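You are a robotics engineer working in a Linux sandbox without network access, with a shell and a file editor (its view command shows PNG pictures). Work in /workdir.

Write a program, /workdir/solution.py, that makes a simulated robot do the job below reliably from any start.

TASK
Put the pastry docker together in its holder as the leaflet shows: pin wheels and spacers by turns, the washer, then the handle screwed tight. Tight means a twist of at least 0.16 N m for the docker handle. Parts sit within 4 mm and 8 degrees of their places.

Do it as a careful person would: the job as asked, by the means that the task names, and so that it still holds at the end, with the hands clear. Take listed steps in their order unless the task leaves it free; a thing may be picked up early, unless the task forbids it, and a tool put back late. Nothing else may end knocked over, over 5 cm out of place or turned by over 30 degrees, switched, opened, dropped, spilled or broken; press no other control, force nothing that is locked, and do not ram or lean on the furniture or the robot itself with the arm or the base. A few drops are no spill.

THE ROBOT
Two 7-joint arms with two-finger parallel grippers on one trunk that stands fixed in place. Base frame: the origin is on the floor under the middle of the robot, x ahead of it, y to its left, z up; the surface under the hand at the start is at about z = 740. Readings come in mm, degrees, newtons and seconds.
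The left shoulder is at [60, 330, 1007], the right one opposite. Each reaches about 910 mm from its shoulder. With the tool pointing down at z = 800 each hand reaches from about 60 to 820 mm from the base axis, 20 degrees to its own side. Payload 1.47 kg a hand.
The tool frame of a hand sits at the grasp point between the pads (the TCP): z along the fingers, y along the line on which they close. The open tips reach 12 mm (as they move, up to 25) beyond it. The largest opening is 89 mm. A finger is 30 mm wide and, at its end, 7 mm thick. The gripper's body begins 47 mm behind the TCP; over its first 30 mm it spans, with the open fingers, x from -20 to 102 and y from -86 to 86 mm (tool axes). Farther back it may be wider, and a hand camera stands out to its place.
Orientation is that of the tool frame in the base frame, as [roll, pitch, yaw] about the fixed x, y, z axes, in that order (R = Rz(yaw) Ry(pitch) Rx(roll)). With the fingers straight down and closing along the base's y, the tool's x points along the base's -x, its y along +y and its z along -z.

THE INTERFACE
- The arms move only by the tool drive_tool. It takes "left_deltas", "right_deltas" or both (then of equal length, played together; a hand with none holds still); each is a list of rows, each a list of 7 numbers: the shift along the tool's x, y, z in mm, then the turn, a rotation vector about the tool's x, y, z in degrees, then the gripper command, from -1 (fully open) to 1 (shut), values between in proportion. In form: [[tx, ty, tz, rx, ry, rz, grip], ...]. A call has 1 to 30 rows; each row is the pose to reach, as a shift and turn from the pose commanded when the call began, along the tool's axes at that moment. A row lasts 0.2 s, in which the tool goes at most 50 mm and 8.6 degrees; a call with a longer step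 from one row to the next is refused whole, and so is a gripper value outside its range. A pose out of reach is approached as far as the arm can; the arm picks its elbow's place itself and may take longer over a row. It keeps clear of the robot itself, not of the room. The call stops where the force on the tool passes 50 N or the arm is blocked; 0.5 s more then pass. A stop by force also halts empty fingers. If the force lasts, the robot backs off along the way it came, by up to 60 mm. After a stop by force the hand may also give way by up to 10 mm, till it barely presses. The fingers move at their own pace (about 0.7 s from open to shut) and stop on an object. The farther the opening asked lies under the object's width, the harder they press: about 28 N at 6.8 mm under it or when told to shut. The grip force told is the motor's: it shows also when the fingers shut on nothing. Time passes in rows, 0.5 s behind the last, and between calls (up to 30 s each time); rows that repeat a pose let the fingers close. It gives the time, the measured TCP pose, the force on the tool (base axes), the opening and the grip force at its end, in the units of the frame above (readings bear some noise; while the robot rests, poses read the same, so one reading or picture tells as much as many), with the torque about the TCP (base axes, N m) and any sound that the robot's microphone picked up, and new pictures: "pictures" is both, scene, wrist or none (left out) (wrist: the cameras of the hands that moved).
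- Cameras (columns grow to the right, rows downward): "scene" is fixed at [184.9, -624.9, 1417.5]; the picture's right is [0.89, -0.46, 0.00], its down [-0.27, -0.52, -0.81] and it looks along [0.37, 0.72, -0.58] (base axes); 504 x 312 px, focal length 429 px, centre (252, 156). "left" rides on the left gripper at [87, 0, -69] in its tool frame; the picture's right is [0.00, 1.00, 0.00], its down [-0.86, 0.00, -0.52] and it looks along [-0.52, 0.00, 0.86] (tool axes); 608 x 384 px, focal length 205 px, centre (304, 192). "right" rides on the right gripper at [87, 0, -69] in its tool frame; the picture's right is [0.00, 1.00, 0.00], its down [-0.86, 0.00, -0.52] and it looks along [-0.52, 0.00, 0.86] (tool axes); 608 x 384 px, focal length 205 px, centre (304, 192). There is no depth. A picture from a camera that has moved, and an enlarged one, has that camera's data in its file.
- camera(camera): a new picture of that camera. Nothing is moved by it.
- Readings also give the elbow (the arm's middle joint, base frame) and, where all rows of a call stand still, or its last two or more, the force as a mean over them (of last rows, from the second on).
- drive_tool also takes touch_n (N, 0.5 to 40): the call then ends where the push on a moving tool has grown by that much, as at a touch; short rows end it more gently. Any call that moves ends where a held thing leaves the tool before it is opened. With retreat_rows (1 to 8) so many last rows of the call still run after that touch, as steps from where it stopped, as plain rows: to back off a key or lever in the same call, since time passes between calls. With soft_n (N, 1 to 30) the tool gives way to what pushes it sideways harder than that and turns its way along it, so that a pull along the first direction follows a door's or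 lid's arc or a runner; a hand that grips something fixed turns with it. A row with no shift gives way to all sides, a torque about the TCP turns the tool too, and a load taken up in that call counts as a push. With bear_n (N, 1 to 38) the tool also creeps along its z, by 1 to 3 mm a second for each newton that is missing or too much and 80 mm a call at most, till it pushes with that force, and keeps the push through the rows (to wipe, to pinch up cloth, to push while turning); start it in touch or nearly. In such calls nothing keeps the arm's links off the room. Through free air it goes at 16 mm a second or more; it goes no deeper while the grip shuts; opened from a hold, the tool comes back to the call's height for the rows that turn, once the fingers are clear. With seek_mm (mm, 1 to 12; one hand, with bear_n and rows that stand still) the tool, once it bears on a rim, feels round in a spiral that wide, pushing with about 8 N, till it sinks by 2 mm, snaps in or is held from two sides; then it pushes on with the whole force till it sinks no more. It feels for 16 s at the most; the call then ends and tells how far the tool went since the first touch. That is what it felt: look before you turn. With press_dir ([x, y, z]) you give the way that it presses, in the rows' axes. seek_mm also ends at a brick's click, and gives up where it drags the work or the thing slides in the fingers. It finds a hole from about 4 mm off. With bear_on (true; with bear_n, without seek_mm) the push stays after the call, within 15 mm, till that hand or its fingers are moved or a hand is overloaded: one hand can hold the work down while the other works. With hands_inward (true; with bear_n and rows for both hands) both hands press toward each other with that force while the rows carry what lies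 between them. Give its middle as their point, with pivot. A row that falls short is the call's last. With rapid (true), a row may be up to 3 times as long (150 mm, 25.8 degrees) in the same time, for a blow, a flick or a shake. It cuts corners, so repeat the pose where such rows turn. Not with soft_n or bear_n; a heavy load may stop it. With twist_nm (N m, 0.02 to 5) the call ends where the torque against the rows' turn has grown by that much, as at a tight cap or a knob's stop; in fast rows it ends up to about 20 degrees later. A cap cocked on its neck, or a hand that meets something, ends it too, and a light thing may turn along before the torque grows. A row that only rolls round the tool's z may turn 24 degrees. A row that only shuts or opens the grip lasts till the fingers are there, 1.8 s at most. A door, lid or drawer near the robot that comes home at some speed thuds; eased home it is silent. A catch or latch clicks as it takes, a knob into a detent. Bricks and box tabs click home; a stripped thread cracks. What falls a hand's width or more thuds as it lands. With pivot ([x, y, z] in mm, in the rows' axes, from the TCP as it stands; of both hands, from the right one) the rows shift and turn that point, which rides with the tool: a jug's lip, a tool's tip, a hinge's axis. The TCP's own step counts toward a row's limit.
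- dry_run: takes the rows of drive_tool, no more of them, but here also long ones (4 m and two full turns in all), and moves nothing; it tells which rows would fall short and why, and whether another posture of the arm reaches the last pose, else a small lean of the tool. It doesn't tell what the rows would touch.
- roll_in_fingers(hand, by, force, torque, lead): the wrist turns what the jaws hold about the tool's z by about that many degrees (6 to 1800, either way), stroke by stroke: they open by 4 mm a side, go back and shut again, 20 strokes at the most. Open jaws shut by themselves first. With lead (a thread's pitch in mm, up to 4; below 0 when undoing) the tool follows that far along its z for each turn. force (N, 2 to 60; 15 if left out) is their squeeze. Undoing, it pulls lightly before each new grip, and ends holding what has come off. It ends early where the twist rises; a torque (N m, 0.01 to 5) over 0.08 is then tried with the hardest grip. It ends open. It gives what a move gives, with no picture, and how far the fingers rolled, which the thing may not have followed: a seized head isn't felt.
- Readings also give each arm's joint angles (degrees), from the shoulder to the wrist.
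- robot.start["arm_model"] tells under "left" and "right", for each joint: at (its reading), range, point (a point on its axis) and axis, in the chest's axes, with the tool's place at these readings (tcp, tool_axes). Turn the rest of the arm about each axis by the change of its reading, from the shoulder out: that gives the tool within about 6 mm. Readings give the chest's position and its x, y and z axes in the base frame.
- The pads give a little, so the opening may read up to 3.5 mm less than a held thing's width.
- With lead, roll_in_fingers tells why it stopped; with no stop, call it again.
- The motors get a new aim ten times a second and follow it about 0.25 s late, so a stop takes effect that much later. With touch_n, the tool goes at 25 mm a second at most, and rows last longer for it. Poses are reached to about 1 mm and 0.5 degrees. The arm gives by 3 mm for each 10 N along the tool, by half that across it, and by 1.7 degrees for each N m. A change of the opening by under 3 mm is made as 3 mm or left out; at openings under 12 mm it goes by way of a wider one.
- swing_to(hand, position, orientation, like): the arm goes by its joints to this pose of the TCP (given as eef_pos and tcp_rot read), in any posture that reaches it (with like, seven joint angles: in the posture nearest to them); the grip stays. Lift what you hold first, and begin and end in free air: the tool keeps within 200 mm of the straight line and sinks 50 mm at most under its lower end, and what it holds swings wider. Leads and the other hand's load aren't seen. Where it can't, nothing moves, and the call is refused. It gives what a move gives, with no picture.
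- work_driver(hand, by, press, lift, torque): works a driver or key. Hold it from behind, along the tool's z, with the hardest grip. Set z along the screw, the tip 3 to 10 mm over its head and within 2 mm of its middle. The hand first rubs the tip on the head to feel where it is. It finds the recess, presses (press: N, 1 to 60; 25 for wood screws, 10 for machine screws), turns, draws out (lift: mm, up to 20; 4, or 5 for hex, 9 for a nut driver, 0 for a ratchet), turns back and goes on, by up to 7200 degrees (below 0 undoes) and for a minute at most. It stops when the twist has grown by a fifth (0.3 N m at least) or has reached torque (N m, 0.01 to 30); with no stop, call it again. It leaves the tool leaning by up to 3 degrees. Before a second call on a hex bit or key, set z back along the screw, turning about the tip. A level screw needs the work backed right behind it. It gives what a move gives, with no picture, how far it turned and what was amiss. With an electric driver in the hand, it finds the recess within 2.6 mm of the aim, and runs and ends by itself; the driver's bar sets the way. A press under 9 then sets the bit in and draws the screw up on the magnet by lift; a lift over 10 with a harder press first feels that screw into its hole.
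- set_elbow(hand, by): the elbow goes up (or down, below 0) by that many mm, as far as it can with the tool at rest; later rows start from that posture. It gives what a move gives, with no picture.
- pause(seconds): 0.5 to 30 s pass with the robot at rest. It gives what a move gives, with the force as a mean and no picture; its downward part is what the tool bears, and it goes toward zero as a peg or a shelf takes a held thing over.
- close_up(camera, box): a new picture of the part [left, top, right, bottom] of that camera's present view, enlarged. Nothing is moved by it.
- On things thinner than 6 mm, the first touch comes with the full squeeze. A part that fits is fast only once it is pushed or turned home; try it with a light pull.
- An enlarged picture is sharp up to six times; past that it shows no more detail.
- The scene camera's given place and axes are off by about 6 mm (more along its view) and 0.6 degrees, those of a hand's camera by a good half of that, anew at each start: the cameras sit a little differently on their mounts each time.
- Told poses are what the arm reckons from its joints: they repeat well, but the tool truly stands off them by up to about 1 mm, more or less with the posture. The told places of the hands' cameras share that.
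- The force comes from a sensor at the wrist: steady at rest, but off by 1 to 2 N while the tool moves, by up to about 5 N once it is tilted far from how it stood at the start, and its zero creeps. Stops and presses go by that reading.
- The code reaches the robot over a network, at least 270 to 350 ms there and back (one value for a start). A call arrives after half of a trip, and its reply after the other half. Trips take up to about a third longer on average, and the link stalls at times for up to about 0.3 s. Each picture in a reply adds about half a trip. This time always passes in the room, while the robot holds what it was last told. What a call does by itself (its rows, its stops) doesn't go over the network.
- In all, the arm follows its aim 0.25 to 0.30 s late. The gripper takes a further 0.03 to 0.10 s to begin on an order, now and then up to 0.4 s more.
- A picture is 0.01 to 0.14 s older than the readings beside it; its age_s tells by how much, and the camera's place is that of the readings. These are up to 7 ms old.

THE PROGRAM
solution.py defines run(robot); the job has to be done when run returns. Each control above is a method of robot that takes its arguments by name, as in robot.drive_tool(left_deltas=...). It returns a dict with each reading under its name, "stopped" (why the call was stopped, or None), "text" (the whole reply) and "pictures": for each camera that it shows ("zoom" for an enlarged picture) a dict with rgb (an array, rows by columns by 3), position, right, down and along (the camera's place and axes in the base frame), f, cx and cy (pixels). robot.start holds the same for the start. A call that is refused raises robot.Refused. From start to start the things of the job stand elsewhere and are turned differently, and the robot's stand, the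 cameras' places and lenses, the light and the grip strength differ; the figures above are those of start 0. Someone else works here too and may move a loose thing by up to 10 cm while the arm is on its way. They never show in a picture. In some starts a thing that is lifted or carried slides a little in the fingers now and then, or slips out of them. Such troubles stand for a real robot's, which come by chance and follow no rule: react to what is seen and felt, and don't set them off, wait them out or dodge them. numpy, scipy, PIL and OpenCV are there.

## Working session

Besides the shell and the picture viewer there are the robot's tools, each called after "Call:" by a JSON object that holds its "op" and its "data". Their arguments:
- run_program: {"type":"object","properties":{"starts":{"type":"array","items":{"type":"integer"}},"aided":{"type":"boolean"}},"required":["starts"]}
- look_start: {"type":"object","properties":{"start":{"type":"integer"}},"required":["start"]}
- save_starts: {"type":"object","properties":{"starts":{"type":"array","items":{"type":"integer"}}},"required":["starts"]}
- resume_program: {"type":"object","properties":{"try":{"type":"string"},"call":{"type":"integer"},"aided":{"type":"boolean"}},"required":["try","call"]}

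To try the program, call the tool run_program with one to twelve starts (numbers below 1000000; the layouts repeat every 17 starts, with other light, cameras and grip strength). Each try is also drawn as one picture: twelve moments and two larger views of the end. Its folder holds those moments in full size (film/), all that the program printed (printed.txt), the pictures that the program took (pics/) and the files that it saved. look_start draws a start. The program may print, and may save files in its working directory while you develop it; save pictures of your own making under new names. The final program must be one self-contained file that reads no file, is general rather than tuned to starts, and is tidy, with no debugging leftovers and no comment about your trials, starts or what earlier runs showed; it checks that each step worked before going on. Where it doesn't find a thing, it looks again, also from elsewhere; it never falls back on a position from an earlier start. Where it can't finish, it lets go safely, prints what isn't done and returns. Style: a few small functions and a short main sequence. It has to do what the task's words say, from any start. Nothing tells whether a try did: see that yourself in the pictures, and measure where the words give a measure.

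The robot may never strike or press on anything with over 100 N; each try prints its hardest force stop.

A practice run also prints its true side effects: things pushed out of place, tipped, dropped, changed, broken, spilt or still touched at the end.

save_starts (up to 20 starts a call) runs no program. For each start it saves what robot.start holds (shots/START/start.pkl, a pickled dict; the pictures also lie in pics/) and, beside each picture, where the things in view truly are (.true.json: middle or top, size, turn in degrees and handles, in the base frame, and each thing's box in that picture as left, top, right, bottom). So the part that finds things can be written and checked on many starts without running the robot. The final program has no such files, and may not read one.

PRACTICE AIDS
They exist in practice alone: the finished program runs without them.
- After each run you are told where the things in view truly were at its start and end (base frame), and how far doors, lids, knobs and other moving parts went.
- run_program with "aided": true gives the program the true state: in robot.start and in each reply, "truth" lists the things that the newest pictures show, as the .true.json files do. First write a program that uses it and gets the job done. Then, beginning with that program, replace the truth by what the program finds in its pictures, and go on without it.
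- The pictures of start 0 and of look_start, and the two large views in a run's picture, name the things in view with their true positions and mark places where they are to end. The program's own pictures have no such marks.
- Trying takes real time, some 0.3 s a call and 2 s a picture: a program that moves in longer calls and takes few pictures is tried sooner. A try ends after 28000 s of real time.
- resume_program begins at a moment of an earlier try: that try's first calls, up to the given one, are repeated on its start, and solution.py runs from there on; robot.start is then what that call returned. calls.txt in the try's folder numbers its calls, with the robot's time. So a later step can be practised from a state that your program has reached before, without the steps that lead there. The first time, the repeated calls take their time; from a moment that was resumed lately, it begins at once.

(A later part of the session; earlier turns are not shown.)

Call:
{"op": "run_program", "data": {"starts": [17,19,20,22,23,24,29,32], "aided": true}}

```text
start 17: the program ran to its end; ended at 653 s after 328 calls; force stops 0; side effects: none; picture: runs/009_start17/film.png
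truly, at the start (base frame, mm): pin wheel middle [675.0, 195.0, 767.0], turned -90.0 degrees; spacer middle [505.0, -130.0, 764.0], turned -90.0 degrees; pin wheel middle [675.0, 95.0, 767.0], turned -83.0 degrees; spacer middle [505.0, -195.0, 764.0], turned -90.0 degrees; pin wheel middle [585.0, 195.0, 767.0], turned -76.0 degrees; spacer middle [575.0, -130.0, 764.0], turned -90.0 degrees; pin wheel middle [585.0, 95.0, 767.0], turned -69.0 degrees; spacer middle [575.0, -195.0, 764.0], turned -90.0 degrees; pin wheel middle [502.0, 145.0, 767.0], turned -62.0 degrees; brass washer middle [655.0, -130.0, 764.0], turned -90.0 degrees; docker handle middle [626.0, -240.0, 768.0], turned 120.0 degrees
truly, at the end (base frame, mm): pin wheel middle [590.0, -20.0, 891.0], turned -89.0 degrees; pin wheel middle [590.0, -21.0, 852.0], turned -90.0 degrees; pin wheel middle [590.0, -20.0, 911.0], turned -73.0 degrees; pin wheel middle [590.0, -20.0, 832.0], turned -72.0 degrees; spacer middle [590.0, -20.0, 901.0], turned -103.0 degrees; pin wheel middle [590.0, -20.0, 871.0], turned -59.0 degrees; brass washer middle [590.0, -20.0, 917.0], turned -88.0 degrees; docker handle middle [590.0, -20.0, 957.0], turned -113.0 degrees; docker axle middle [590.0, -20.0, 844.0], turned -89.0 degrees
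ecognise handle [ 567.  -248.3  766. ] -> handle [ 567.6 -242.8  768.7] tilt 88.6 az -90 match 0.57 err [ 0.6 -0.8  0.7] truetilt 89
[276 452s]   plan right (np.float64(90.26921804863548), -50, 0)
[284 474s]   take True [ 568.4 -261.1  783.7] gap 27.6 handle [ 568.1 -242.2  768.3] tilt 89.0 az -90 match 0.64 err [ 1.1 -0.2  0.3] truetilt 89
[285 475s]   pick True gap 27.6
[286 475s]   inspect True gap 27.6 handle [ 568.3 -242.9  793.9] tilt 91.3 az -89 match 0.54 err [ 1.3 -0.9  0.9] truetilt 89 [ 0.6  0.6 23.7]
[290 486s]   spot [ -81. -225. -177.]
[291 486s]   inspect True gap 27.6 handle [ 570.5 -153.4  951.1] tilt 39.5 az 93 match 0.50 err [-0.5  0.6  0.1] truetilt 36 [ 2.4 -0.6 24.4]
[294 491s]   inspect True gap 27.6 handle [ 508.1 -244.7  813.2] tilt 2.9 az -77 match 0.44 err [0.1 0.3 0.2] truetilt 4 [ 2.3 -0.1 24.6]
[296 497s]     drive_tool right [508.8, -257.3, 812.8] gap 27.6 ['stopped in row 11 (right hand): the force on the tool changed by as much as was asked; the commanded pose now ']
[298 500s]   set_down [ 509.6 -293.1  861. ]
[304 507s]   recognise handle [ 497.  -237.3  766. ] -> handle [ 510.  -246.1  794.8] tilt 0.2 az 54 match 0.71 err [ 1.  -1.1  3.8] truetilt 0
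[304 507s]   plan right (270, 0, 0)
[311 523s]   take True [ 508.5 -245.4  805.5] gap 27.2 handle [ 508.8 -245.6  792.8] tilt 0.2 az -152 match 0.60 err [-0.2 -0.6  1.8] truetilt 0
[312 524s]   pick True gap 27.2
[313 524s]   inspect True gap 27.2 handle [ 509.2 -245.   816.6] tilt 0.4 az 119 match 0.50 err [ 0.2 -0.   0.6] truetilt 0 [-0.5 -0.6 13.4]
[316 530s]   inspect True gap 27.2 handle [590.2 -13.4 986.2] tilt 0.2 az 163 match 0.47 err [ 0.2 -0.4  0.2] truetilt 1 [ 1.4 -1.  14.3]
[317 530s]   axle True axle [590.  -20.2 932. ] tilt 1.3 az -77 match 0.63 err [-0.  -0.2 88. ] truetilt 0
[320 537s]     drive_tool right [588.7, -19.6, 975.6] gap 27.2 ['stopped in row 11 (right hand): the force on the tool changed by as much as was asked; the commanded pose now ']
[320 537s]   put_on True [588.7 -19.6 975.6]
[321 597s]     roll_in_fingers right [592.1, -22.4, 973.4] gap 41.2 ['fingers rolled: 940.0', 'strokes: 6']
[322 643s]     roll_in_fingers right [590.1, -21.2, 971.5] gap 40.5 ['fingers rolled: 496.0', 'strokes: 5', 'stopped: the twist at the wrist rose to the torque asked for']
[324 646s]   screw True
[326 648s]   on_axle True handle [589.  -20.7 957.4] tilt 0.5 az 99 match 0.66 err [-1.  -0.7  0.4] truetilt 0
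The pastry docker is put together and its handle is tight.

start 19: the program ran to its end; ended at 639 s after 311 calls; force stops 0; side effects: none; picture: runs/009_start19/film.png
truly, at the start (base frame, mm): pin wheel middle [725.0, 195.0, 767.0], turned -90.0 degrees; spacer middle [555.0, -130.0, 764.0], turned -90.0 degrees; pin wheel middle [725.0, 95.0, 767.0], turned -83.0 degrees; spacer middle [555.0, -195.0, 764.0], turned -90.0 degrees; pin wheel middle [635.0, 195.0, 767.0], turned -76.0 degrees; spacer middle [625.0, -130.0, 764.0], turned -90.0 degrees; pin wheel middle [635.0, 95.0, 767.0], turned -69.0 degrees; spacer middle [625.0, -195.0, 764.0], turned -90.0 degrees; pin wheel middle [552.0, 145.0, 767.0], turned -62.0 degrees; brass washer middle [705.0, -130.0, 764.0], turned -90.0 degrees; docker handle middle [745.0, -241.0, 769.0], turned 102.0 degrees; docker axle middle [640.0, -20.0, 844.0], turned -90.0 degrees
truly, at the end (base frame, mm): pin wheel middle [640.0, -20.0, 832.0], turned -105.0 degrees; pin wheel middle [640.0, -19.0, 911.0], turned -99.0 degrees; pin wheel middle [640.0, -20.0, 852.0], turned -80.0 degrees; pin wheel middle [640.0, -20.0, 891.0], turned -70.0 degrees; spacer middle [640.0, -20.0, 901.0], turned -91.0 degrees; pin wheel middle [640.0, -19.0, 871.0], turned -63.0 degrees; brass washer middle [640.0, -20.0, 917.0], turned -91.0 degrees; docker handle middle [640.0, -20.0, 957.0], turned -49.0 degrees; docker axle middle [640.0, -20.0, 844.0], turned -90.0 degrees
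  recognise handle [ 742.1 -239.2  766. ] -> handle [ 745.6 -239.2  770.4] tilt 88.9 az -165 match 0.64 err [ 0.6 -1.2  1.4] truetilt 89
[261 438s]   plan right (np.float64(14.592593924364593), -50, 0)
[268 458s]   take True [ 727.8 -242.4  785.8] gap 28.4 handle [ 745.6 -237.5  769.8] tilt 88.9 az -165 match 0.64 err [0.6 0.5 0.8] truetilt 89
[269 459s]   pick True gap 28.4
[270 459s]   inspect True gap 28.4 handle [ 746.1 -237.   793.6] tilt 91.4 az -166 match 0.59 err [0.1 1.  0.6] truetilt 89 [-0.5 -0.5 25.1]
[273 467s]   spot [ -20. -225. -177.]
[274 467s]   inspect True gap 28.4 handle [ 620.6 -148.7  950.2] tilt 41.1 az 89 match 0.57 err [0.6 0.3 0.2] truetilt 39 [-2.  -0.2 25. ]
[277 473s]   inspect True gap 28.4 handle [ 619.6 -245.4  813.6] tilt 0.6 az 81 match 0.54 err [-0.4  0.6 -0.4] truetilt 3 [-2.   0.4 25.9]
[279 478s]     drive_tool right [619.6, -263.3, 809.6] gap 28.4 ['stopped in row 11 (right hand): the force on the tool changed by as much as was asked; the commanded pose now ']
[281 482s]   set_down [ 619.5 -303.6  854.5]
[287 489s]   recognise handle [ 618.1 -235.2  766. ] -> handle [ 620.9 -245.2  794.2] tilt 0.6 az 121 match 0.68 err [ 0.9 -1.2  3.2] truetilt 0
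[287 489s]   plan right (270, 0, 0)
[294 505s]   take True [ 620.5 -244.3  804.9] gap 28.1 handle [ 620.1 -244.8  792.2] tilt 0.4 az 172 match 0.69 err [ 0.1 -0.8  1.2] truetilt 0
[295 506s]   pick True gap 28.1
[296 506s]   inspect True gap 28.1 handle [ 619.6 -244.1  817.1] tilt 0.7 az 28 match 0.61 err [-0.4 -0.1  0.1] truetilt 1 [-0.4  0.5 13.3]
[299 512s]   inspect True gap 28.1 handle [639.7 -12.5 988.1] tilt 0.1 az -82 match 0.56 err [-0.3 -0.5  0.1] truetilt 1 [ 0.1  0.3 13.6]
[300 512s]   axle True axle [640.4 -20.3 932. ] tilt 0.9 az -76 match 0.72 err [ 0.4 -0.3 88. ] truetilt 0
[303 521s]     drive_tool right [640.4, -20.8, 975.1] gap 28.1 ['stopped in row 12 (right hand): the force on the tool changed by as much as was asked; the commanded pose now ']
[303 521s]   put_on True [640.4 -20.8 975.1]
[304 581s]     roll_in_fingers right [638.7, -19.3, 973.0] gap 41.6 ['fingers rolled: 950.0', 'strokes: 6']
[305 628s]     roll_in_fingers right [639.7, -19.5, 971.2] gap 41.9 ['fingers rolled: 495.0', 'strokes: 5', 'stopped: the twist at the wrist rose to the torque asked for']
[307 631s]   screw True
[309 634s]   on_axle True handle [640.9 -20.4 957.1] tilt 0.5 az 128 match 0.68 err [ 0.9 -0.4  0.1] truetilt 0
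The pastry docker is put together and its handle is tight.

start 20: the program ran to its end; ended at 598 s after 305 calls; force stops 0; side effects: none; picture: runs/009_start20/film.png
truly, at the start (base frame, mm): pin wheel middle [675.0, 95.0, 767.0], turned -90.0 degrees; spacer middle [505.0, -230.0, 764.0], turned -90.0 degrees; pin wheel middle [675.0, -5.0, 767.0], turned -83.0 degrees; spacer middle [505.0, -295.0, 764.0], turned -90.0 degrees; pin wheel middle [585.0, 95.0, 767.0], turned -76.0 degrees; spacer middle [575.0, -230.0, 764.0], turned -90.0 degrees; pin wheel middle [585.0, -5.0, 767.0], turned -69.0 degrees; spacer middle [574.0, -295.0, 764.0], turned -91.0 degrees; pin wheel middle [502.0, 45.0, 767.0], turned -62.0 degrees; brass washer middle [655.0, -230.0, 764.0], turned -90.0 degrees; docker handle middle [599.0, -287.0, 768.0], turned -176.0 degrees; docker axle middle [590.0, -120.0, 844.0], turned -90.0 degrees
truly, at the end (base frame, mm): pin wheel middle [590.0, -120.0, 871.0], turned -91.0 degrees; pin wheel middle [590.0, -120.0, 911.0], turned -84.0 degrees; pin wheel middle [590.0, -120.0, 891.0], turned -77.0 degrees; pin wheel middle [590.0, -120.0, 852.0], turned -72.0 degrees; spacer middle [590.0, -120.0, 901.0], turned 157.0 degrees; pin wheel middle [590.0, -120.0, 832.0], turned -59.0 degrees; brass washer middle [590.0, -120.0, 917.0], turned -91.0 degrees; docker handle middle [590.0, -120.0, 957.0], turned -27.0 degrees; docker axle middle [590.0, -120.0, 844.0], turned -92.0 degrees; green prep board middle [590.0, -120.0, 770.0], turned -90.0 degrees
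andle [ 598.9 -292.5  766. ] -> handle [ 599.  -288.   767.9] tilt 89.0 az -86 match 0.69 err [-0.  -1.  -0.1] truetilt 89
[253 397s]   plan right (np.float64(94.13053698605347), -50, -16)
[261 418s]   take True [ 602.7 -321.   784.8] gap 28.1 handle [ 599.9 -286.3  768.7] tilt 89.5 az -86 match 0.69 err [0.9 0.7 0.7] truetilt 89
[262 420s]   pick True gap 28.1
[263 420s]   inspect True gap 28.1 handle [ 600.5 -285.8  793. ] tilt 90.6 az -84 match 0.54 err [0.5 1.2 0. ] truetilt 89 [10.5  0.6 37.6]
[267 430s]   spot [ -14. -224. -177.]
[268 430s]   inspect True gap 28.1 handle [ 570.9 -259.6  937.8] tilt 41.2 az 93 match 0.56 err [-0.1  0.4 -0.2] truetilt 39 [ 8.9 -0.1 37.4]
[271 436s]   inspect True gap 28.1 handle [ 576.3 -346.   813.5] tilt 1.8 az -91 match 0.54 err [0.3 0.  0.5] truetilt 3 [ 9.6  0.6 37.4]
[273 441s]     drive_tool right [578.2, -362.2, 826.4] gap 28.1 ['stopped in row 11 (right hand): the force on the tool changed by as much as was asked; the commanded pose now ']
[275 444s]   set_down [ 579.3 -400.7  872.9]
[281 452s]   recognise handle [ 574.9 -337.5  766. ] -> handle [ 577.2 -347.2  793.5] tilt 0.8 az 81 match 0.67 err [ 0.2 -1.2  2.5] truetilt 0
[281 452s]   plan right (270, 0, 0)
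[288 469s]   take True [ 578.1 -346.4  804.3] gap 27.4 handle [ 577.4 -346.4  791.7] tilt 0.4 az 105 match 0.64 err [ 0.4 -0.4  0.7] truetilt 0
[289 471s]   pick True gap 27.4
[290 471s]   inspect True gap 27.4 handle [ 577.6 -345.5  816.5] tilt 0.7 az 105 match 0.51 err [-0.4  0.5  0.5] truetilt 0 [-1.1  0.5 12.5]
[293 476s]   inspect True gap 27.4 handle [ 590.1 -112.4  988.6] tilt 0.6 az 136 match 0.49 err [ 0.1 -0.4  0.6] truetilt 0 [-1.2  0.6 12.7]
[294 476s]   axle True axle [ 589.9 -120.2  932. ] tilt 1.5 az -78 match 0.68 err [-0.1 -0.2 88. ] truetilt 0
[297 483s]     drive_tool right [590.7, -121.5, 974.7] gap 27.4 ['stopped in row 10 (right hand): the force on the tool changed by as much as was asked; the commanded pose now ']
[297 483s]   put_on True [ 590.7 -121.5  974.7]
[298 543s]     roll_in_fingers right [591.6, -122.8, 972.7] gap 40.7 ['fingers rolled: 950.0', 'strokes: 6']
[299 589s]     roll_in_fingers right [591.1, -121.5, 970.7] gap 40.3 ['fingers rolled: 494.0', 'strokes: 5', 'stopped: the twist at the wrist rose to the torque asked for']
[301 592s]   screw True
[303 594s]   on_axle True handle [ 589.5 -120.4  956.9] tilt 0.6 az 94 match 0.67 err [-0.5 -0.4 -0.1] truetilt 0
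The pastry docker is put together and its handle is tight.

start 22: the program ran to its end; ended at 694 s after 355 calls; force stops 0; side effects: none; picture: runs/009_start22/film.png
truly, at the start (base frame, mm): pin wheel middle [675.0, 195.0, 767.0], turned -90.0 degrees; spacer middle [505.0, -130.0, 764.0], turned -90.0 degrees; pin wheel middle [675.0, 95.0, 767.0], turned -83.0 degrees; spacer middle [505.0, -195.0, 764.0], turned -90.0 degrees; pin wheel middle [585.0, 195.0, 767.0], turned -76.0 degrees; spacer middle [575.0, -130.0, 764.0], turned -90.0 degrees; pin wheel middle [585.0, 95.0, 767.0], turned -69.0 degrees; spacer middle [575.0, -195.0, 764.0], turned -90.0 degrees; pin wheel middle [502.0, 145.0, 767.0], turned -62.0 degrees; brass washer middle [655.0, -130.0, 764.0], turned -90.0 degrees; docker handle middle [725.0, -177.0, 768.0], turned 37.0 degrees; docker axle middle [590.0, -20.0, 844.0], turned -90.0 degrees; green prep board middle [590.0, -20.0, 770.0], turned -90.0 degrees
truly, at the end (base frame, mm): pin wheel middle [591.0, -21.0, 891.0], turned -90.0 degrees; pin wheel middle [591.0, -21.0, 832.0], turned -85.0 degrees; pin wheel middle [591.0, -21.0, 911.0], turned -75.0 degrees; pin wheel middle [590.0, -21.0, 852.0], turned -75.0 degrees; spacer middle [591.0, -21.0, 901.0], turned -86.0 degrees; pin wheel middle [590.0, -21.0, 871.0], turned -65.0 degrees; brass washer middle [591.0, -21.0, 917.0], turned -82.0 degrees; docker handle middle [590.0, -20.0, 957.0], turned -24.0 degrees; docker axle middle [590.0, -20.0, 844.0], turned -91.0 degrees
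nise handle [ 569.7 -249.5  766. ] -> handle [ 569.9 -244.4  768.9] tilt 88.5 az -90 match 0.60 err [-0.1 -1.4  0.9] truetilt 89
[303 490s]   plan right (np.float64(89.81717107512995), -50, 0)
[311 511s]   take True [ 570.9 -264.1  783.8] gap 27.5 handle [ 570.  -244.   768.1] tilt 89.3 az -90 match 0.67 err [-0.  -1.   0.1] truetilt 89
[312 513s]   pick True gap 27.5
[313 513s]   inspect True gap 27.5 handle [ 570.1 -244.2  793. ] tilt 91.1 az -89 match 0.53 err [ 0.1 -1.2  0. ] truetilt 89 [ 0.6 -0.5 24.9]
[317 523s]   spot [ -79. -225. -177.]
[318 523s]   inspect True gap 27.5 handle [ 569.8 -151.1  948.8] tilt 41.5 az 92 match 0.48 err [-0.2  0.9 -0.2] truetilt 39 [ 0.7  0.2 25.7]
[321 529s]   inspect True gap 27.5 handle [ 509.7 -246.   813.3] tilt 2.0 az -92 match 0.47 err [-0.3 -0.   0.3] truetilt 3 [ 0.6  0.6 25.3]
[323 534s]     drive_tool right [511.0, -261.8, 812.7] gap 27.5 ['stopped in row 11 (right hand): the force on the tool changed by as much as was asked; the commanded pose now ']
[325 538s]   set_down [ 512.3 -299.5  859. ]
[331 545s]   recognise handle [ 497.7 -238.5  766. ] -> handle [ 510.3 -247.2  794.7] tilt 0.2 az 89 match 0.71 err [ 0.3 -1.2  3.7] truetilt 0
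[331 545s]   plan right (270, 0, 0)
[338 561s]   take True [ 509.5 -246.8  804.5] gap 27.3 handle [ 509.6 -247.   792. ] tilt 0.1 az 142 match 0.64 err [-0.4 -1.   1. ] truetilt 0
[339 562s]   pick True gap 27.3
[340 562s]   inspect True gap 27.3 handle [ 509.7 -246.2  817. ] tilt 1.0 az 147 match 0.54 err [-0.3 -0.2  0. ] truetilt 1 [-0.5  0.4 13.3]
[343 568s]   inspect True gap 27.3 handle [590.6 -12.4 988.7] tilt 0.3 az -144 match 0.52 err [-0.4 -0.4  0.7] truetilt 1 [ 0.   0.4 12.6]
[344 568s]   axle True axle [589.6 -20.9 932. ] tilt 1.2 az -41 match 0.68 err [-0.4 -0.9 88. ] truetilt 0
[347 576s]     drive_tool right [590.6, -21.6, 974.8] gap 27.3 ['stopped in row 10 (right hand): the force on the tool changed by as much as was asked; the commanded pose now ']
[347 576s]   put_on True [590.6 -21.6 974.8]
[348 636s]     roll_in_fingers right [592.6, -20.9, 972.0] gap 40.8 ['fingers rolled: 940.0', 'strokes: 6']
[349 683s]     roll_in_fingers right [590.8, -20.6, 969.8] gap 40.5 ['fingers rolled: 496.0', 'strokes: 5', 'stopped: the twist at the wrist rose to the torque asked for']
[351 687s]   screw True
[353 689s]   on_axle True handle [590.5 -20.4 956.8] tilt 0.5 az 102 match 0.68 err [ 0.5 -0.4 -0.2] truetilt 0
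The pastry docker is put together and its handle is tight.

start 23: the program ran to its end; ended at 591 s after 300 calls; force stops 0; side effects: none; picture: runs/009_start23/film.png
truly, at the start (base frame, mm): pin wheel middle [675.0, 195.0, 767.0], turned -90.0 degrees; spacer middle [505.0, -130.0, 764.0], turned -90.0 degrees; pin wheel middle [675.0, 95.0, 767.0], turned -83.0 degrees; spacer middle [505.0, -195.0, 764.0], turned -90.0 degrees; pin wheel middle [585.0, 195.0, 767.0], turned -76.0 degrees; spacer middle [575.0, -130.0, 764.0], turned -90.0 degrees; pin wheel middle [585.0, 95.0, 767.0], turned -69.0 degrees; spacer middle [575.0, -195.0, 764.0], turned -90.0 degrees; pin wheel middle [502.0, 145.0, 767.0], turned -62.0 degrees; brass washer middle [655.0, -130.0, 764.0], turned -90.0 degrees; docker handle middle [744.0, -188.0, 764.0], turned 71.0 degrees; docker axle middle [590.0, -20.0, 844.0], turned -90.0 degrees; green prep board middle [590.0, -20.0, 770.0], turned -90.0 degrees
truly, at the end (base frame, mm): pin wheel middle [590.0, -20.0, 911.0], turned -92.0 degrees; pin wheel middle [590.0, -20.0, 832.0], turned -91.0 degrees; pin wheel middle [590.0, -21.0, 891.0], turned -78.0 degrees; pin wheel middle [590.0, -20.0, 852.0], turned -74.0 degrees; spacer middle [590.0, -20.0, 901.0], turned -97.0 degrees; pin wheel middle [590.0, -20.0, 871.0], turned -64.0 degrees; brass washer middle [590.0, -20.0, 917.0], turned -92.0 degrees; docker handle middle [590.0, -20.0, 957.0], turned -24.0 degrees; docker axle middle [590.0, -20.0, 844.0], turned -92.0 degrees
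 recognise handle [ 737.5 -185.2  766. ] -> handle [ 742.9 -188.   766.2] tilt 69.5 az 169 match 0.69 err [-1.1  0.   2.2] truetilt 70
[250 395s]   plan right (np.float64(349.42369727864605), -50, 0)
[257 412s]   take True [ 721.9 -182.7  783.9] gap 27.7 handle [ 744.3 -187.6  765. ] tilt 70.1 az 169 match 0.69 err [0.3 0.4 1. ] truetilt 70
[258 414s]   pick True gap 27.7
[259 414s]   inspect True gap 27.7 handle [ 743.9 -187.7  790.5] tilt 70.1 az 170 match 0.55 err [-0.1  0.3  1.5] truetilt 70 [ 0.2  0.8 28.8]
[262 421s]   spot [ -20. -226. -177.]
[263 421s]   inspect True gap 27.7 handle [ 569.9 -147.9  946.6] tilt 20.4 az 91 match 0.58 err [-0.1  0.1  1.6] truetilt 20 [-0.8  0.4 28.8]
[266 426s]   inspect True gap 27.7 handle [ 568.2 -245.4  813.9] tilt 0.2 az -51 match 0.58 err [ 0.2 -0.4  0.9] truetilt 1 [-0.4  0.8 29.4]
[268 432s]     drive_tool right [570.0, -256.4, 819.6] gap 27.7 ['stopped in row 11 (right hand): the force on the tool changed by as much as was asked; the commanded pose now ']
[270 434s]   set_down [ 570.2 -277.8  876. ]
[276 441s]   recognise handle [ 565.5 -237.2  766. ] -> handle [ 569.4 -246.   795.4] tilt 0.6 az 77 match 0.71 err [ 0.4 -1.   4.4] truetilt 0
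[276 441s]   plan right (270, 0, 0)
[283 456s]   take True [ 569.3 -245.7  806.1] gap 27.4 handle [ 569.2 -245.8  793.5] tilt 0.1 az 78 match 0.68 err [ 0.2 -0.8  2.5] truetilt 0
[284 457s]   pick True gap 27.4
[285 457s]   inspect True gap 27.4 handle [ 569.4 -243.3  816.9] tilt 3.5 az 101 match 0.56 err [ 0.4  2.7 -0.1] truetilt 1 [-2.7 -0.2 14.4]
[288 462s]   inspect True gap 27.4 handle [588.2 -10.4 987. ] tilt 0.4 az 75 match 0.52 err [-0.8  2.6 -0. ] truetilt 3 [-3.2  0.3 14.6]
[289 462s]   axle True axle [589.6 -19.  932. ] tilt 1.5 az -69 match 0.71 err [-0.4  1.  88. ] truetilt 0
[292 470s]     drive_tool right [590.0, -23.2, 976.3] gap 27.4 ['stopped in row 11 (right hand): the force on the tool changed by as much as was asked; the commanded pose now ']
[292 470s]   put_on True [590.  -23.2 976.3]
[293 532s]     roll_in_fingers right [591.8, -22.1, 974.7] gap 39.9 ['fingers rolled: 940.0', 'strokes: 6']
[294 581s]     roll_in_fingers right [592.7, -21.9, 971.2] gap 41.0 ['fingers rolled: 495.0', 'strokes: 5', 'stopped: the twist at the wrist rose to the torque asked for']
[296 585s]   screw True
[298 587s]   on_axle True handle [589.7 -20.  958.1] tilt 0.4 az 88 match 0.65 err [-0.3  0.   1.1] truetilt 0
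The pastry docker is put together and its handle is tight.

start 24: the program ran to its end; ended at 836 s after 467 calls; force stops 0; side effects: none; picture: runs/009_start24/film.png
truly, at the start (base frame, mm): pin wheel middle [725.0, 145.0, 767.0], turned -90.0 degrees; spacer middle [555.0, -180.0, 764.0], turned -90.0 degrees; pin wheel middle [725.0, 45.0, 767.0], turned -83.0 degrees; spacer middle [555.0, -245.0, 764.0], turned -90.0 degrees; pin wheel middle [635.0, 145.0, 767.0], turned -76.0 degrees; spacer middle [625.0, -180.0, 764.0], turned -90.0 degrees; pin wheel middle [635.0, 45.0, 767.0], turned -69.0 degrees; spacer middle [625.0, -245.0, 764.0], turned -90.0 degrees; pin wheel middle [552.0, 95.0, 767.0], turned -62.0 degrees; brass washer middle [705.0, -180.0, 764.0], turned -90.0 degrees; docker handle middle [658.0, -304.0, 768.0], turned -146.0 degrees; docker axle middle [640.0, -70.0, 844.0], turned -90.0 degrees; green prep board middle [640.0, -70.0, 770.0], turned -90.0 degrees
truly, at the end (base frame, mm): pin wheel middle [640.0, -70.0, 871.0], turned -99.0 degrees; pin wheel middle [640.0, -70.0, 852.0], turned -116.0 degrees; pin wheel middle [641.0, -70.0, 891.0], turned -75.0 degrees; pin wheel middle [640.0, -70.0, 832.0], turned -72.0 degrees; pin wheel middle [640.0, -71.0, 911.0], turned -62.0 degrees; brass washer middle [640.0, -70.0, 917.0], turned -90.0 degrees; docker handle middle [770.0, -240.0, 791.0], turned -25.0 degrees; docker axle middle [640.0, -70.0, 844.0], turned -90.0 degrees
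-> handle [ 769.6 -239.   792.4] tilt 0.4 az -23 match 0.72 err [-0.4  1.   1.4] truetilt 0
[426 752s]   plan right None
[426 752s]   plan left None
[427 752s]   recognise handle [ 868.6 -126.4  766. ] -> handle [ 847.6 -145.5  794.4] tilt 128.1 az 44 match 0.82 err [77.6 94.5  3.4] truetilt 0
[427 752s]   plan right None
[427 752s]   plan left None
[430 759s]   recognise handle [927.6 -52.4 766. ] -> handle [922.2 -40.3 770.7] tilt 109.5 az -21 match 0.33 err [152.2 199.7 -20.3] truetilt 0
[430 759s]   plan left None
[430 759s]   plan right None
[431 759s]   recognise handle [872.6 160.6 766. ] -> None
[434 764s]   recognise handle [ 875.6 -130.4  766. ] -> handle [ 825.  -152.4  804.8] tilt 45.4 az -157 match 0.71 err [55.  87.6 13.8] truetilt 0
[434 764s]   plan right (np.float64(22.99326250771483), -25, -16)
[438 775s]   pick False gap 41.2
[445 789s]   recognise handle [ 789.6 -222.4  766. ] -> handle [ 769.6 -239.   792.3] tilt 0.4 az -20 match 0.72 err [-0.4  1.   1.3] truetilt 0
[445 789s]   plan right None
[445 789s]   plan left None
[448 793s]   recognise handle [905.6 -61.4 766. ] -> handle [910.5 -55.2 762. ] tilt 116.1 az -39 match 0.34 err [140.5 184.8 -29. ] truetilt 0
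[448 793s]   plan left None
[448 793s]   plan right None
[449 793s]   recognise handle [910.6 114.6 766. ] -> None
[450 793s]   recognise handle [861.6 155.6 766. ] -> handle [895.4 121.5 768.4] tilt 118.7 az -14 match 0.36 err [125.4 361.5 -22.6] truetilt 0
[450 793s]   plan left None
[450 793s]   plan right None
[453 801s]   recognise handle [ 789.6 -222.4  766. ] -> handle [ 769.8 -239.1  792.1] tilt 0.4 az -13 match 0.73 err [-0.2  0.9  1.1] truetilt 0
[453 801s]   plan right None
[453 801s]   plan left None
[454 801s]   recognise handle [ 868.6 -126.4  766. ] -> handle [ 847.6 -146.   794.8] tilt 128.0 az 45 match 0.82 err [77.6 94.   3.8] truetilt 0
[454 801s]   plan right None
[454 801s]   plan left None
[457 807s]   recognise handle [927.6 -52.4 766. ] -> handle [920.8 -39.4 772. ] tilt 109.9 az -21 match 0.32 err [150.8 200.6 -19. ] truetilt 0
[457 807s]   plan left None
[457 807s]   plan right None
[458 807s]   recognise handle [872.6 160.6 766. ] -> None
[459 807s]   recognise handle [897.6  70.6 766. ] -> handle [919.   48.8 777.9] tilt 66.1 az 138 match 0.30 err [149.  288.8 -13.1] truetilt 0
[459 807s]   plan left (np.float64(318.3522472341536), -50, -8)
[463 823s]   pick False gap 40.8
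Not finished: the handle could not be picked up. Still to be fitted: handle.

start 29: the program ran to its end; ended at 558 s after 277 calls; force stops 0; side effects: none; picture: runs/009_start29/film.png
truly, at the start (base frame, mm): pin wheel middle [675.0, 195.0, 767.0], turned -90.0 degrees; spacer middle [505.0, -130.0, 764.0], turned -90.0 degrees; pin wheel middle [675.0, 95.0, 767.0], turned -83.0 degrees; spacer middle [505.0, -195.0, 764.0], turned -90.0 degrees; pin wheel middle [585.0, 195.0, 767.0], turned -76.0 degrees; spacer middle [575.0, -130.0, 764.0], turned -90.0 degrees; pin wheel middle [585.0, 95.0, 767.0], turned -69.0 degrees; spacer middle [575.0, -195.0, 764.0], turned -90.0 degrees; pin wheel middle [502.0, 145.0, 767.0], turned -62.0 degrees; brass washer middle [655.0, -130.0, 764.0], turned -90.0 degrees; docker handle middle [665.0, -230.0, 791.0], turned -90.0 degrees; docker axle middle [590.0, -20.0, 844.0], turned -90.0 degrees; green prep board middle [590.0, -20.0, 770.0], turned -90.0 degrees
truly, at the end (base frame, mm): pin wheel middle [590.0, -20.0, 891.0], turned -88.0 degrees; pin wheel middle [590.0, -20.0, 852.0], turned -84.0 degrees; pin wheel middle [590.0, -20.0, 911.0], turned -76.0 degrees; pin wheel middle [590.0, -20.0, 832.0], turned -72.0 degrees; spacer middle [590.0, -20.0, 901.0], turned -88.0 degrees; pin wheel middle [589.0, -20.0, 871.0], turned -62.0 degrees; brass washer middle [590.0, -20.0, 917.0], turned -180.0 degrees; docker handle middle [590.0, -20.0, 957.0], turned -87.0 degrees; docker axle middle [590.0, -20.0, 844.0], turned -90.0 degrees
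71 err [143.3  36.1   3.8] truetilt 0
[228 368s]   recognise handle [590.   13.3 766. ] -> handle [593.9 -34.9 808.4] tilt 37.6 az -85 match 0.37 err [-71.1 195.1  17.4] truetilt 0
[229 368s]   recognise handle [807.  -66.7 766. ] -> None
[229 368s]   plan right (0, 0, 0)
[235 388s]   take True [ 656.8 -131.2  780.6] gap 29.7 washer [ 656.2 -131.1  764.7] tilt 0.9 az -178 match 0.77 err [ 1.2 -1.1  0.7] truetilt 0
[236 390s]   pick True gap 29.7
[239 395s]   inspect True gap 29.7 washer [591.2 -10.7 951.1] tilt 2.0 az -75 match 0.83 err [ 0.2 -0.7 -0.9] truetilt 1 [-2.2  0.3 16.9]
[240 395s]   axle True axle [590.  -21.6 932. ] tilt 0.3 az -140 match 0.45 err [-0.  -1.6 88. ] truetilt 0
[243 402s]     drive_tool right [591.3, -23.6, 941.0] gap 29.7 ['stopped in row 6 (right hand): the force on the tool changed by as much as was asked; the commanded pose now l']
[243 402s]   put_on True [591.3 -23.6 941. ]
[247 406s]   on_axle True washer [590.  -20.3 917.2] tilt 1.3 az -87 match 0.62 err [ 0.  -0.3  0.2] truetilt 0
[248 409s] RING 10 washer cpu 60
[253 412s]   recognise handle [ 675.  -220.6  766. ] -> handle [ 663.3 -231.7  792.8] tilt 0.6 az 28 match 0.73 err [-1.7 -1.7  1.8] truetilt 0
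[253 412s]   plan right (270, 0, 0)
[260 427s]   take True [ 664.8 -232.   805.8] gap 28.0 handle [ 664.8 -231.9  793.1] tilt 0.2 az -4 match 0.70 err [-0.2 -1.9  2.1] truetilt 0
[261 428s]   pick True gap 28.3
[262 428s]   inspect True gap 28.3 handle [ 665.2 -230.7  814.9] tilt 0.2 az 90 match 0.67 err [ 0.2 -0.7 -0.1] truetilt 0 [-0.9 -0.5 16. ]
[265 434s]   inspect True gap 28.3 handle [590.2 -13.4 985.7] tilt 0.1 az 80 match 0.61 err [ 0.2 -1.4  0.7] truetilt 0 [-1.9  0.7 16.5]
[266 434s]   axle True axle [590.  -21.2 932. ] tilt 1.6 az -53 match 0.72 err [-0.  -1.2 88. ] truetilt 0
[269 441s]     drive_tool right [590.9, -22.2, 978.3] gap 28.0 ['stopped in row 11 (right hand): the force on the tool changed by as much as was asked; the commanded pose now ']
[269 441s]   put_on True [590.9 -22.2 978.3]
[270 502s]     roll_in_fingers right [590.4, -21.2, 975.8] gap 42.3 ['fingers rolled: 940.0', 'strokes: 6']
[271 548s]     roll_in_fingers right [589.8, -21.6, 974.5] gap 42.8 ['fingers rolled: 494.0', 'strokes: 5', 'stopped: the twist at the wrist rose to the torque asked for']
[273 552s]   screw True
[275 554s]   on_axle True handle [590.2 -21.  957.3] tilt 0.4 az 54 match 0.70 err [ 0.2 -1.   0.3] truetilt 0
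The pastry docker is put together and its handle is tight.

start 32: the program ran to its end; ended at 804 s after 473 calls; force stops 0; side effects: none; picture: runs/009_start32/film.png
truly, at the start (base frame, mm): pin wheel middle [675.0, 295.0, 767.0], turned -90.0 degrees; spacer middle [505.0, -30.0, 764.0], turned -90.0 degrees; pin wheel middle [675.0, 195.0, 767.0], turned -83.0 degrees; spacer middle [505.0, -95.0, 764.0], turned -90.0 degrees; pin wheel middle [585.0, 295.0, 767.0], turned -76.0 degrees; spacer middle [575.0, -30.0, 764.0], turned -90.0 degrees; pin wheel middle [585.0, 195.0, 767.0], turned -69.0 degrees; spacer middle [575.0, -95.0, 764.0], turned -90.0 degrees; pin wheel middle [502.0, 245.0, 767.0], turned -62.0 degrees; brass washer middle [655.0, -30.0, 764.0], turned -90.0 degrees; docker handle middle [661.0, -76.0, 769.0], turned 32.0 degrees; docker axle middle [590.0, 80.0, 844.0], turned -90.0 degrees; green prep board middle [590.0, 80.0, 770.0], turned -90.0 degrees
truly, at the end (base frame, mm): pin wheel middle [590.0, 81.0, 852.0], turned -90.0 degrees; pin wheel middle [590.0, 81.0, 911.0], turned -82.0 degrees; pin wheel middle [590.0, 80.0, 832.0], turned -71.0 degrees; pin wheel middle [590.0, 80.0, 891.0], turned -69.0 degrees; pin wheel middle [590.0, 80.0, 871.0], turned -60.0 degrees; brass washer middle [590.0, 80.0, 917.0], turned -91.0 degrees; docker handle middle [719.0, -117.0, 791.0], turned -79.0 degrees; docker axle middle [590.0, 80.0, 844.0], turned -90.0 degrees; green prep board middle [590.0, 80.0, 770.0], turned -90.0 degrees
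None
[419 701s]   recognise handle [ 763.4 -117.   766. ] -> handle [ 721.  -119.   793.9] tilt 0.4 az 77 match 0.70 err [ 2.  -2.   2.9] truetilt 0
[419 701s]   plan right None
[419 701s]   plan left None
[424 711s]   recognise handle [745.4 -86.  766. ] -> handle [ 721.8 -118.7  791.3] tilt 0.7 az 111 match 0.70 err [ 2.8 -1.7  0.3] truetilt 0
[424 711s]   plan right None
[424 711s]   plan left None
[429 718s]   recognise handle [ 729.4 -103.   766. ] -> handle [ 721.2 -119.5  791.4] tilt 0.9 az 100 match 0.67 err [ 2.2 -2.5  0.4] truetilt 0
[429 718s]   plan right None
[429 718s]   plan left None
[430 718s]   recognise handle [849.4  39.  766. ] -> handle [830.2  11.  795.4] tilt 33.1 az -128 match 0.69 err [111.2 128.    4.4] truetilt 0
[430 718s]   plan right None
[430 718s]   plan left None
[433 725s]   recognise handle [846.4 317.  766. ] -> None
[434 725s]   recognise handle [917.4 101.  766. ] -> handle [897.6 103.3 780.6] tilt 107.6 az -30 match 0.29 err [178.6 220.3 -10.4] truetilt 0
[434 725s]   plan left None
[434 725s]   plan right None
[437 730s]   recognise handle [871.4  43.  766. ] -> handle [842.9  24.4 790.2] tilt 68.3 az -151 match 0.67 err [123.9 141.4  -0.8] truetilt 0
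[437 730s]   plan right (np.float64(28.983344760895363), -50, 0)
[443 747s]     drive_tool right [815.0, 18.0, 805.4] gap 41.2 ['stopped in row 10 (right hand): the force on the tool changed by as much as was asked; the commanded pose now ']
[445 750s]   pick False gap 41.2
[452 760s]   recognise handle [ 741.4 -108.   766. ] -> handle [ 720.5 -119.   793.4] tilt 0.6 az 103 match 0.71 err [ 1.5 -2.   2.4] truetilt 0
[452 760s]   plan right None
[452 760s]   plan left None
[455 764s]   recognise handle [895.4 109.  766. ] -> None
[456 764s]   recognise handle [889.4 285.  766. ] -> None
[457 764s]   recognise handle [836.4 323.  766. ] -> None
[460 769s]   recognise handle [866.4  40.  766. ] -> handle [849.4  27.7 789.2] tilt 58.4 az -138 match 0.69 err [130.4 144.7  -1.8] truetilt 0
[460 769s]   plan right (np.float64(41.81075832958646), -50, 0)
[466 788s]     drive_tool right [831.5, 20.5, 800.0] gap 41.2 ['stopped in row 11 (right hand): the force on the tool changed by as much as was asked; the commanded pose now ']
[467 789s]   take False [830.8  21.1 800.3] gap 0.0 handle [847.4  34.9 781.2] tilt 32.8 az -117 match 0.68 err [128.4 151.9  -9.8] truetilt 0
[469 793s]   pick False gap 40.4
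Not finished: the handle could not be picked up. Still to be fitted: handle.
```

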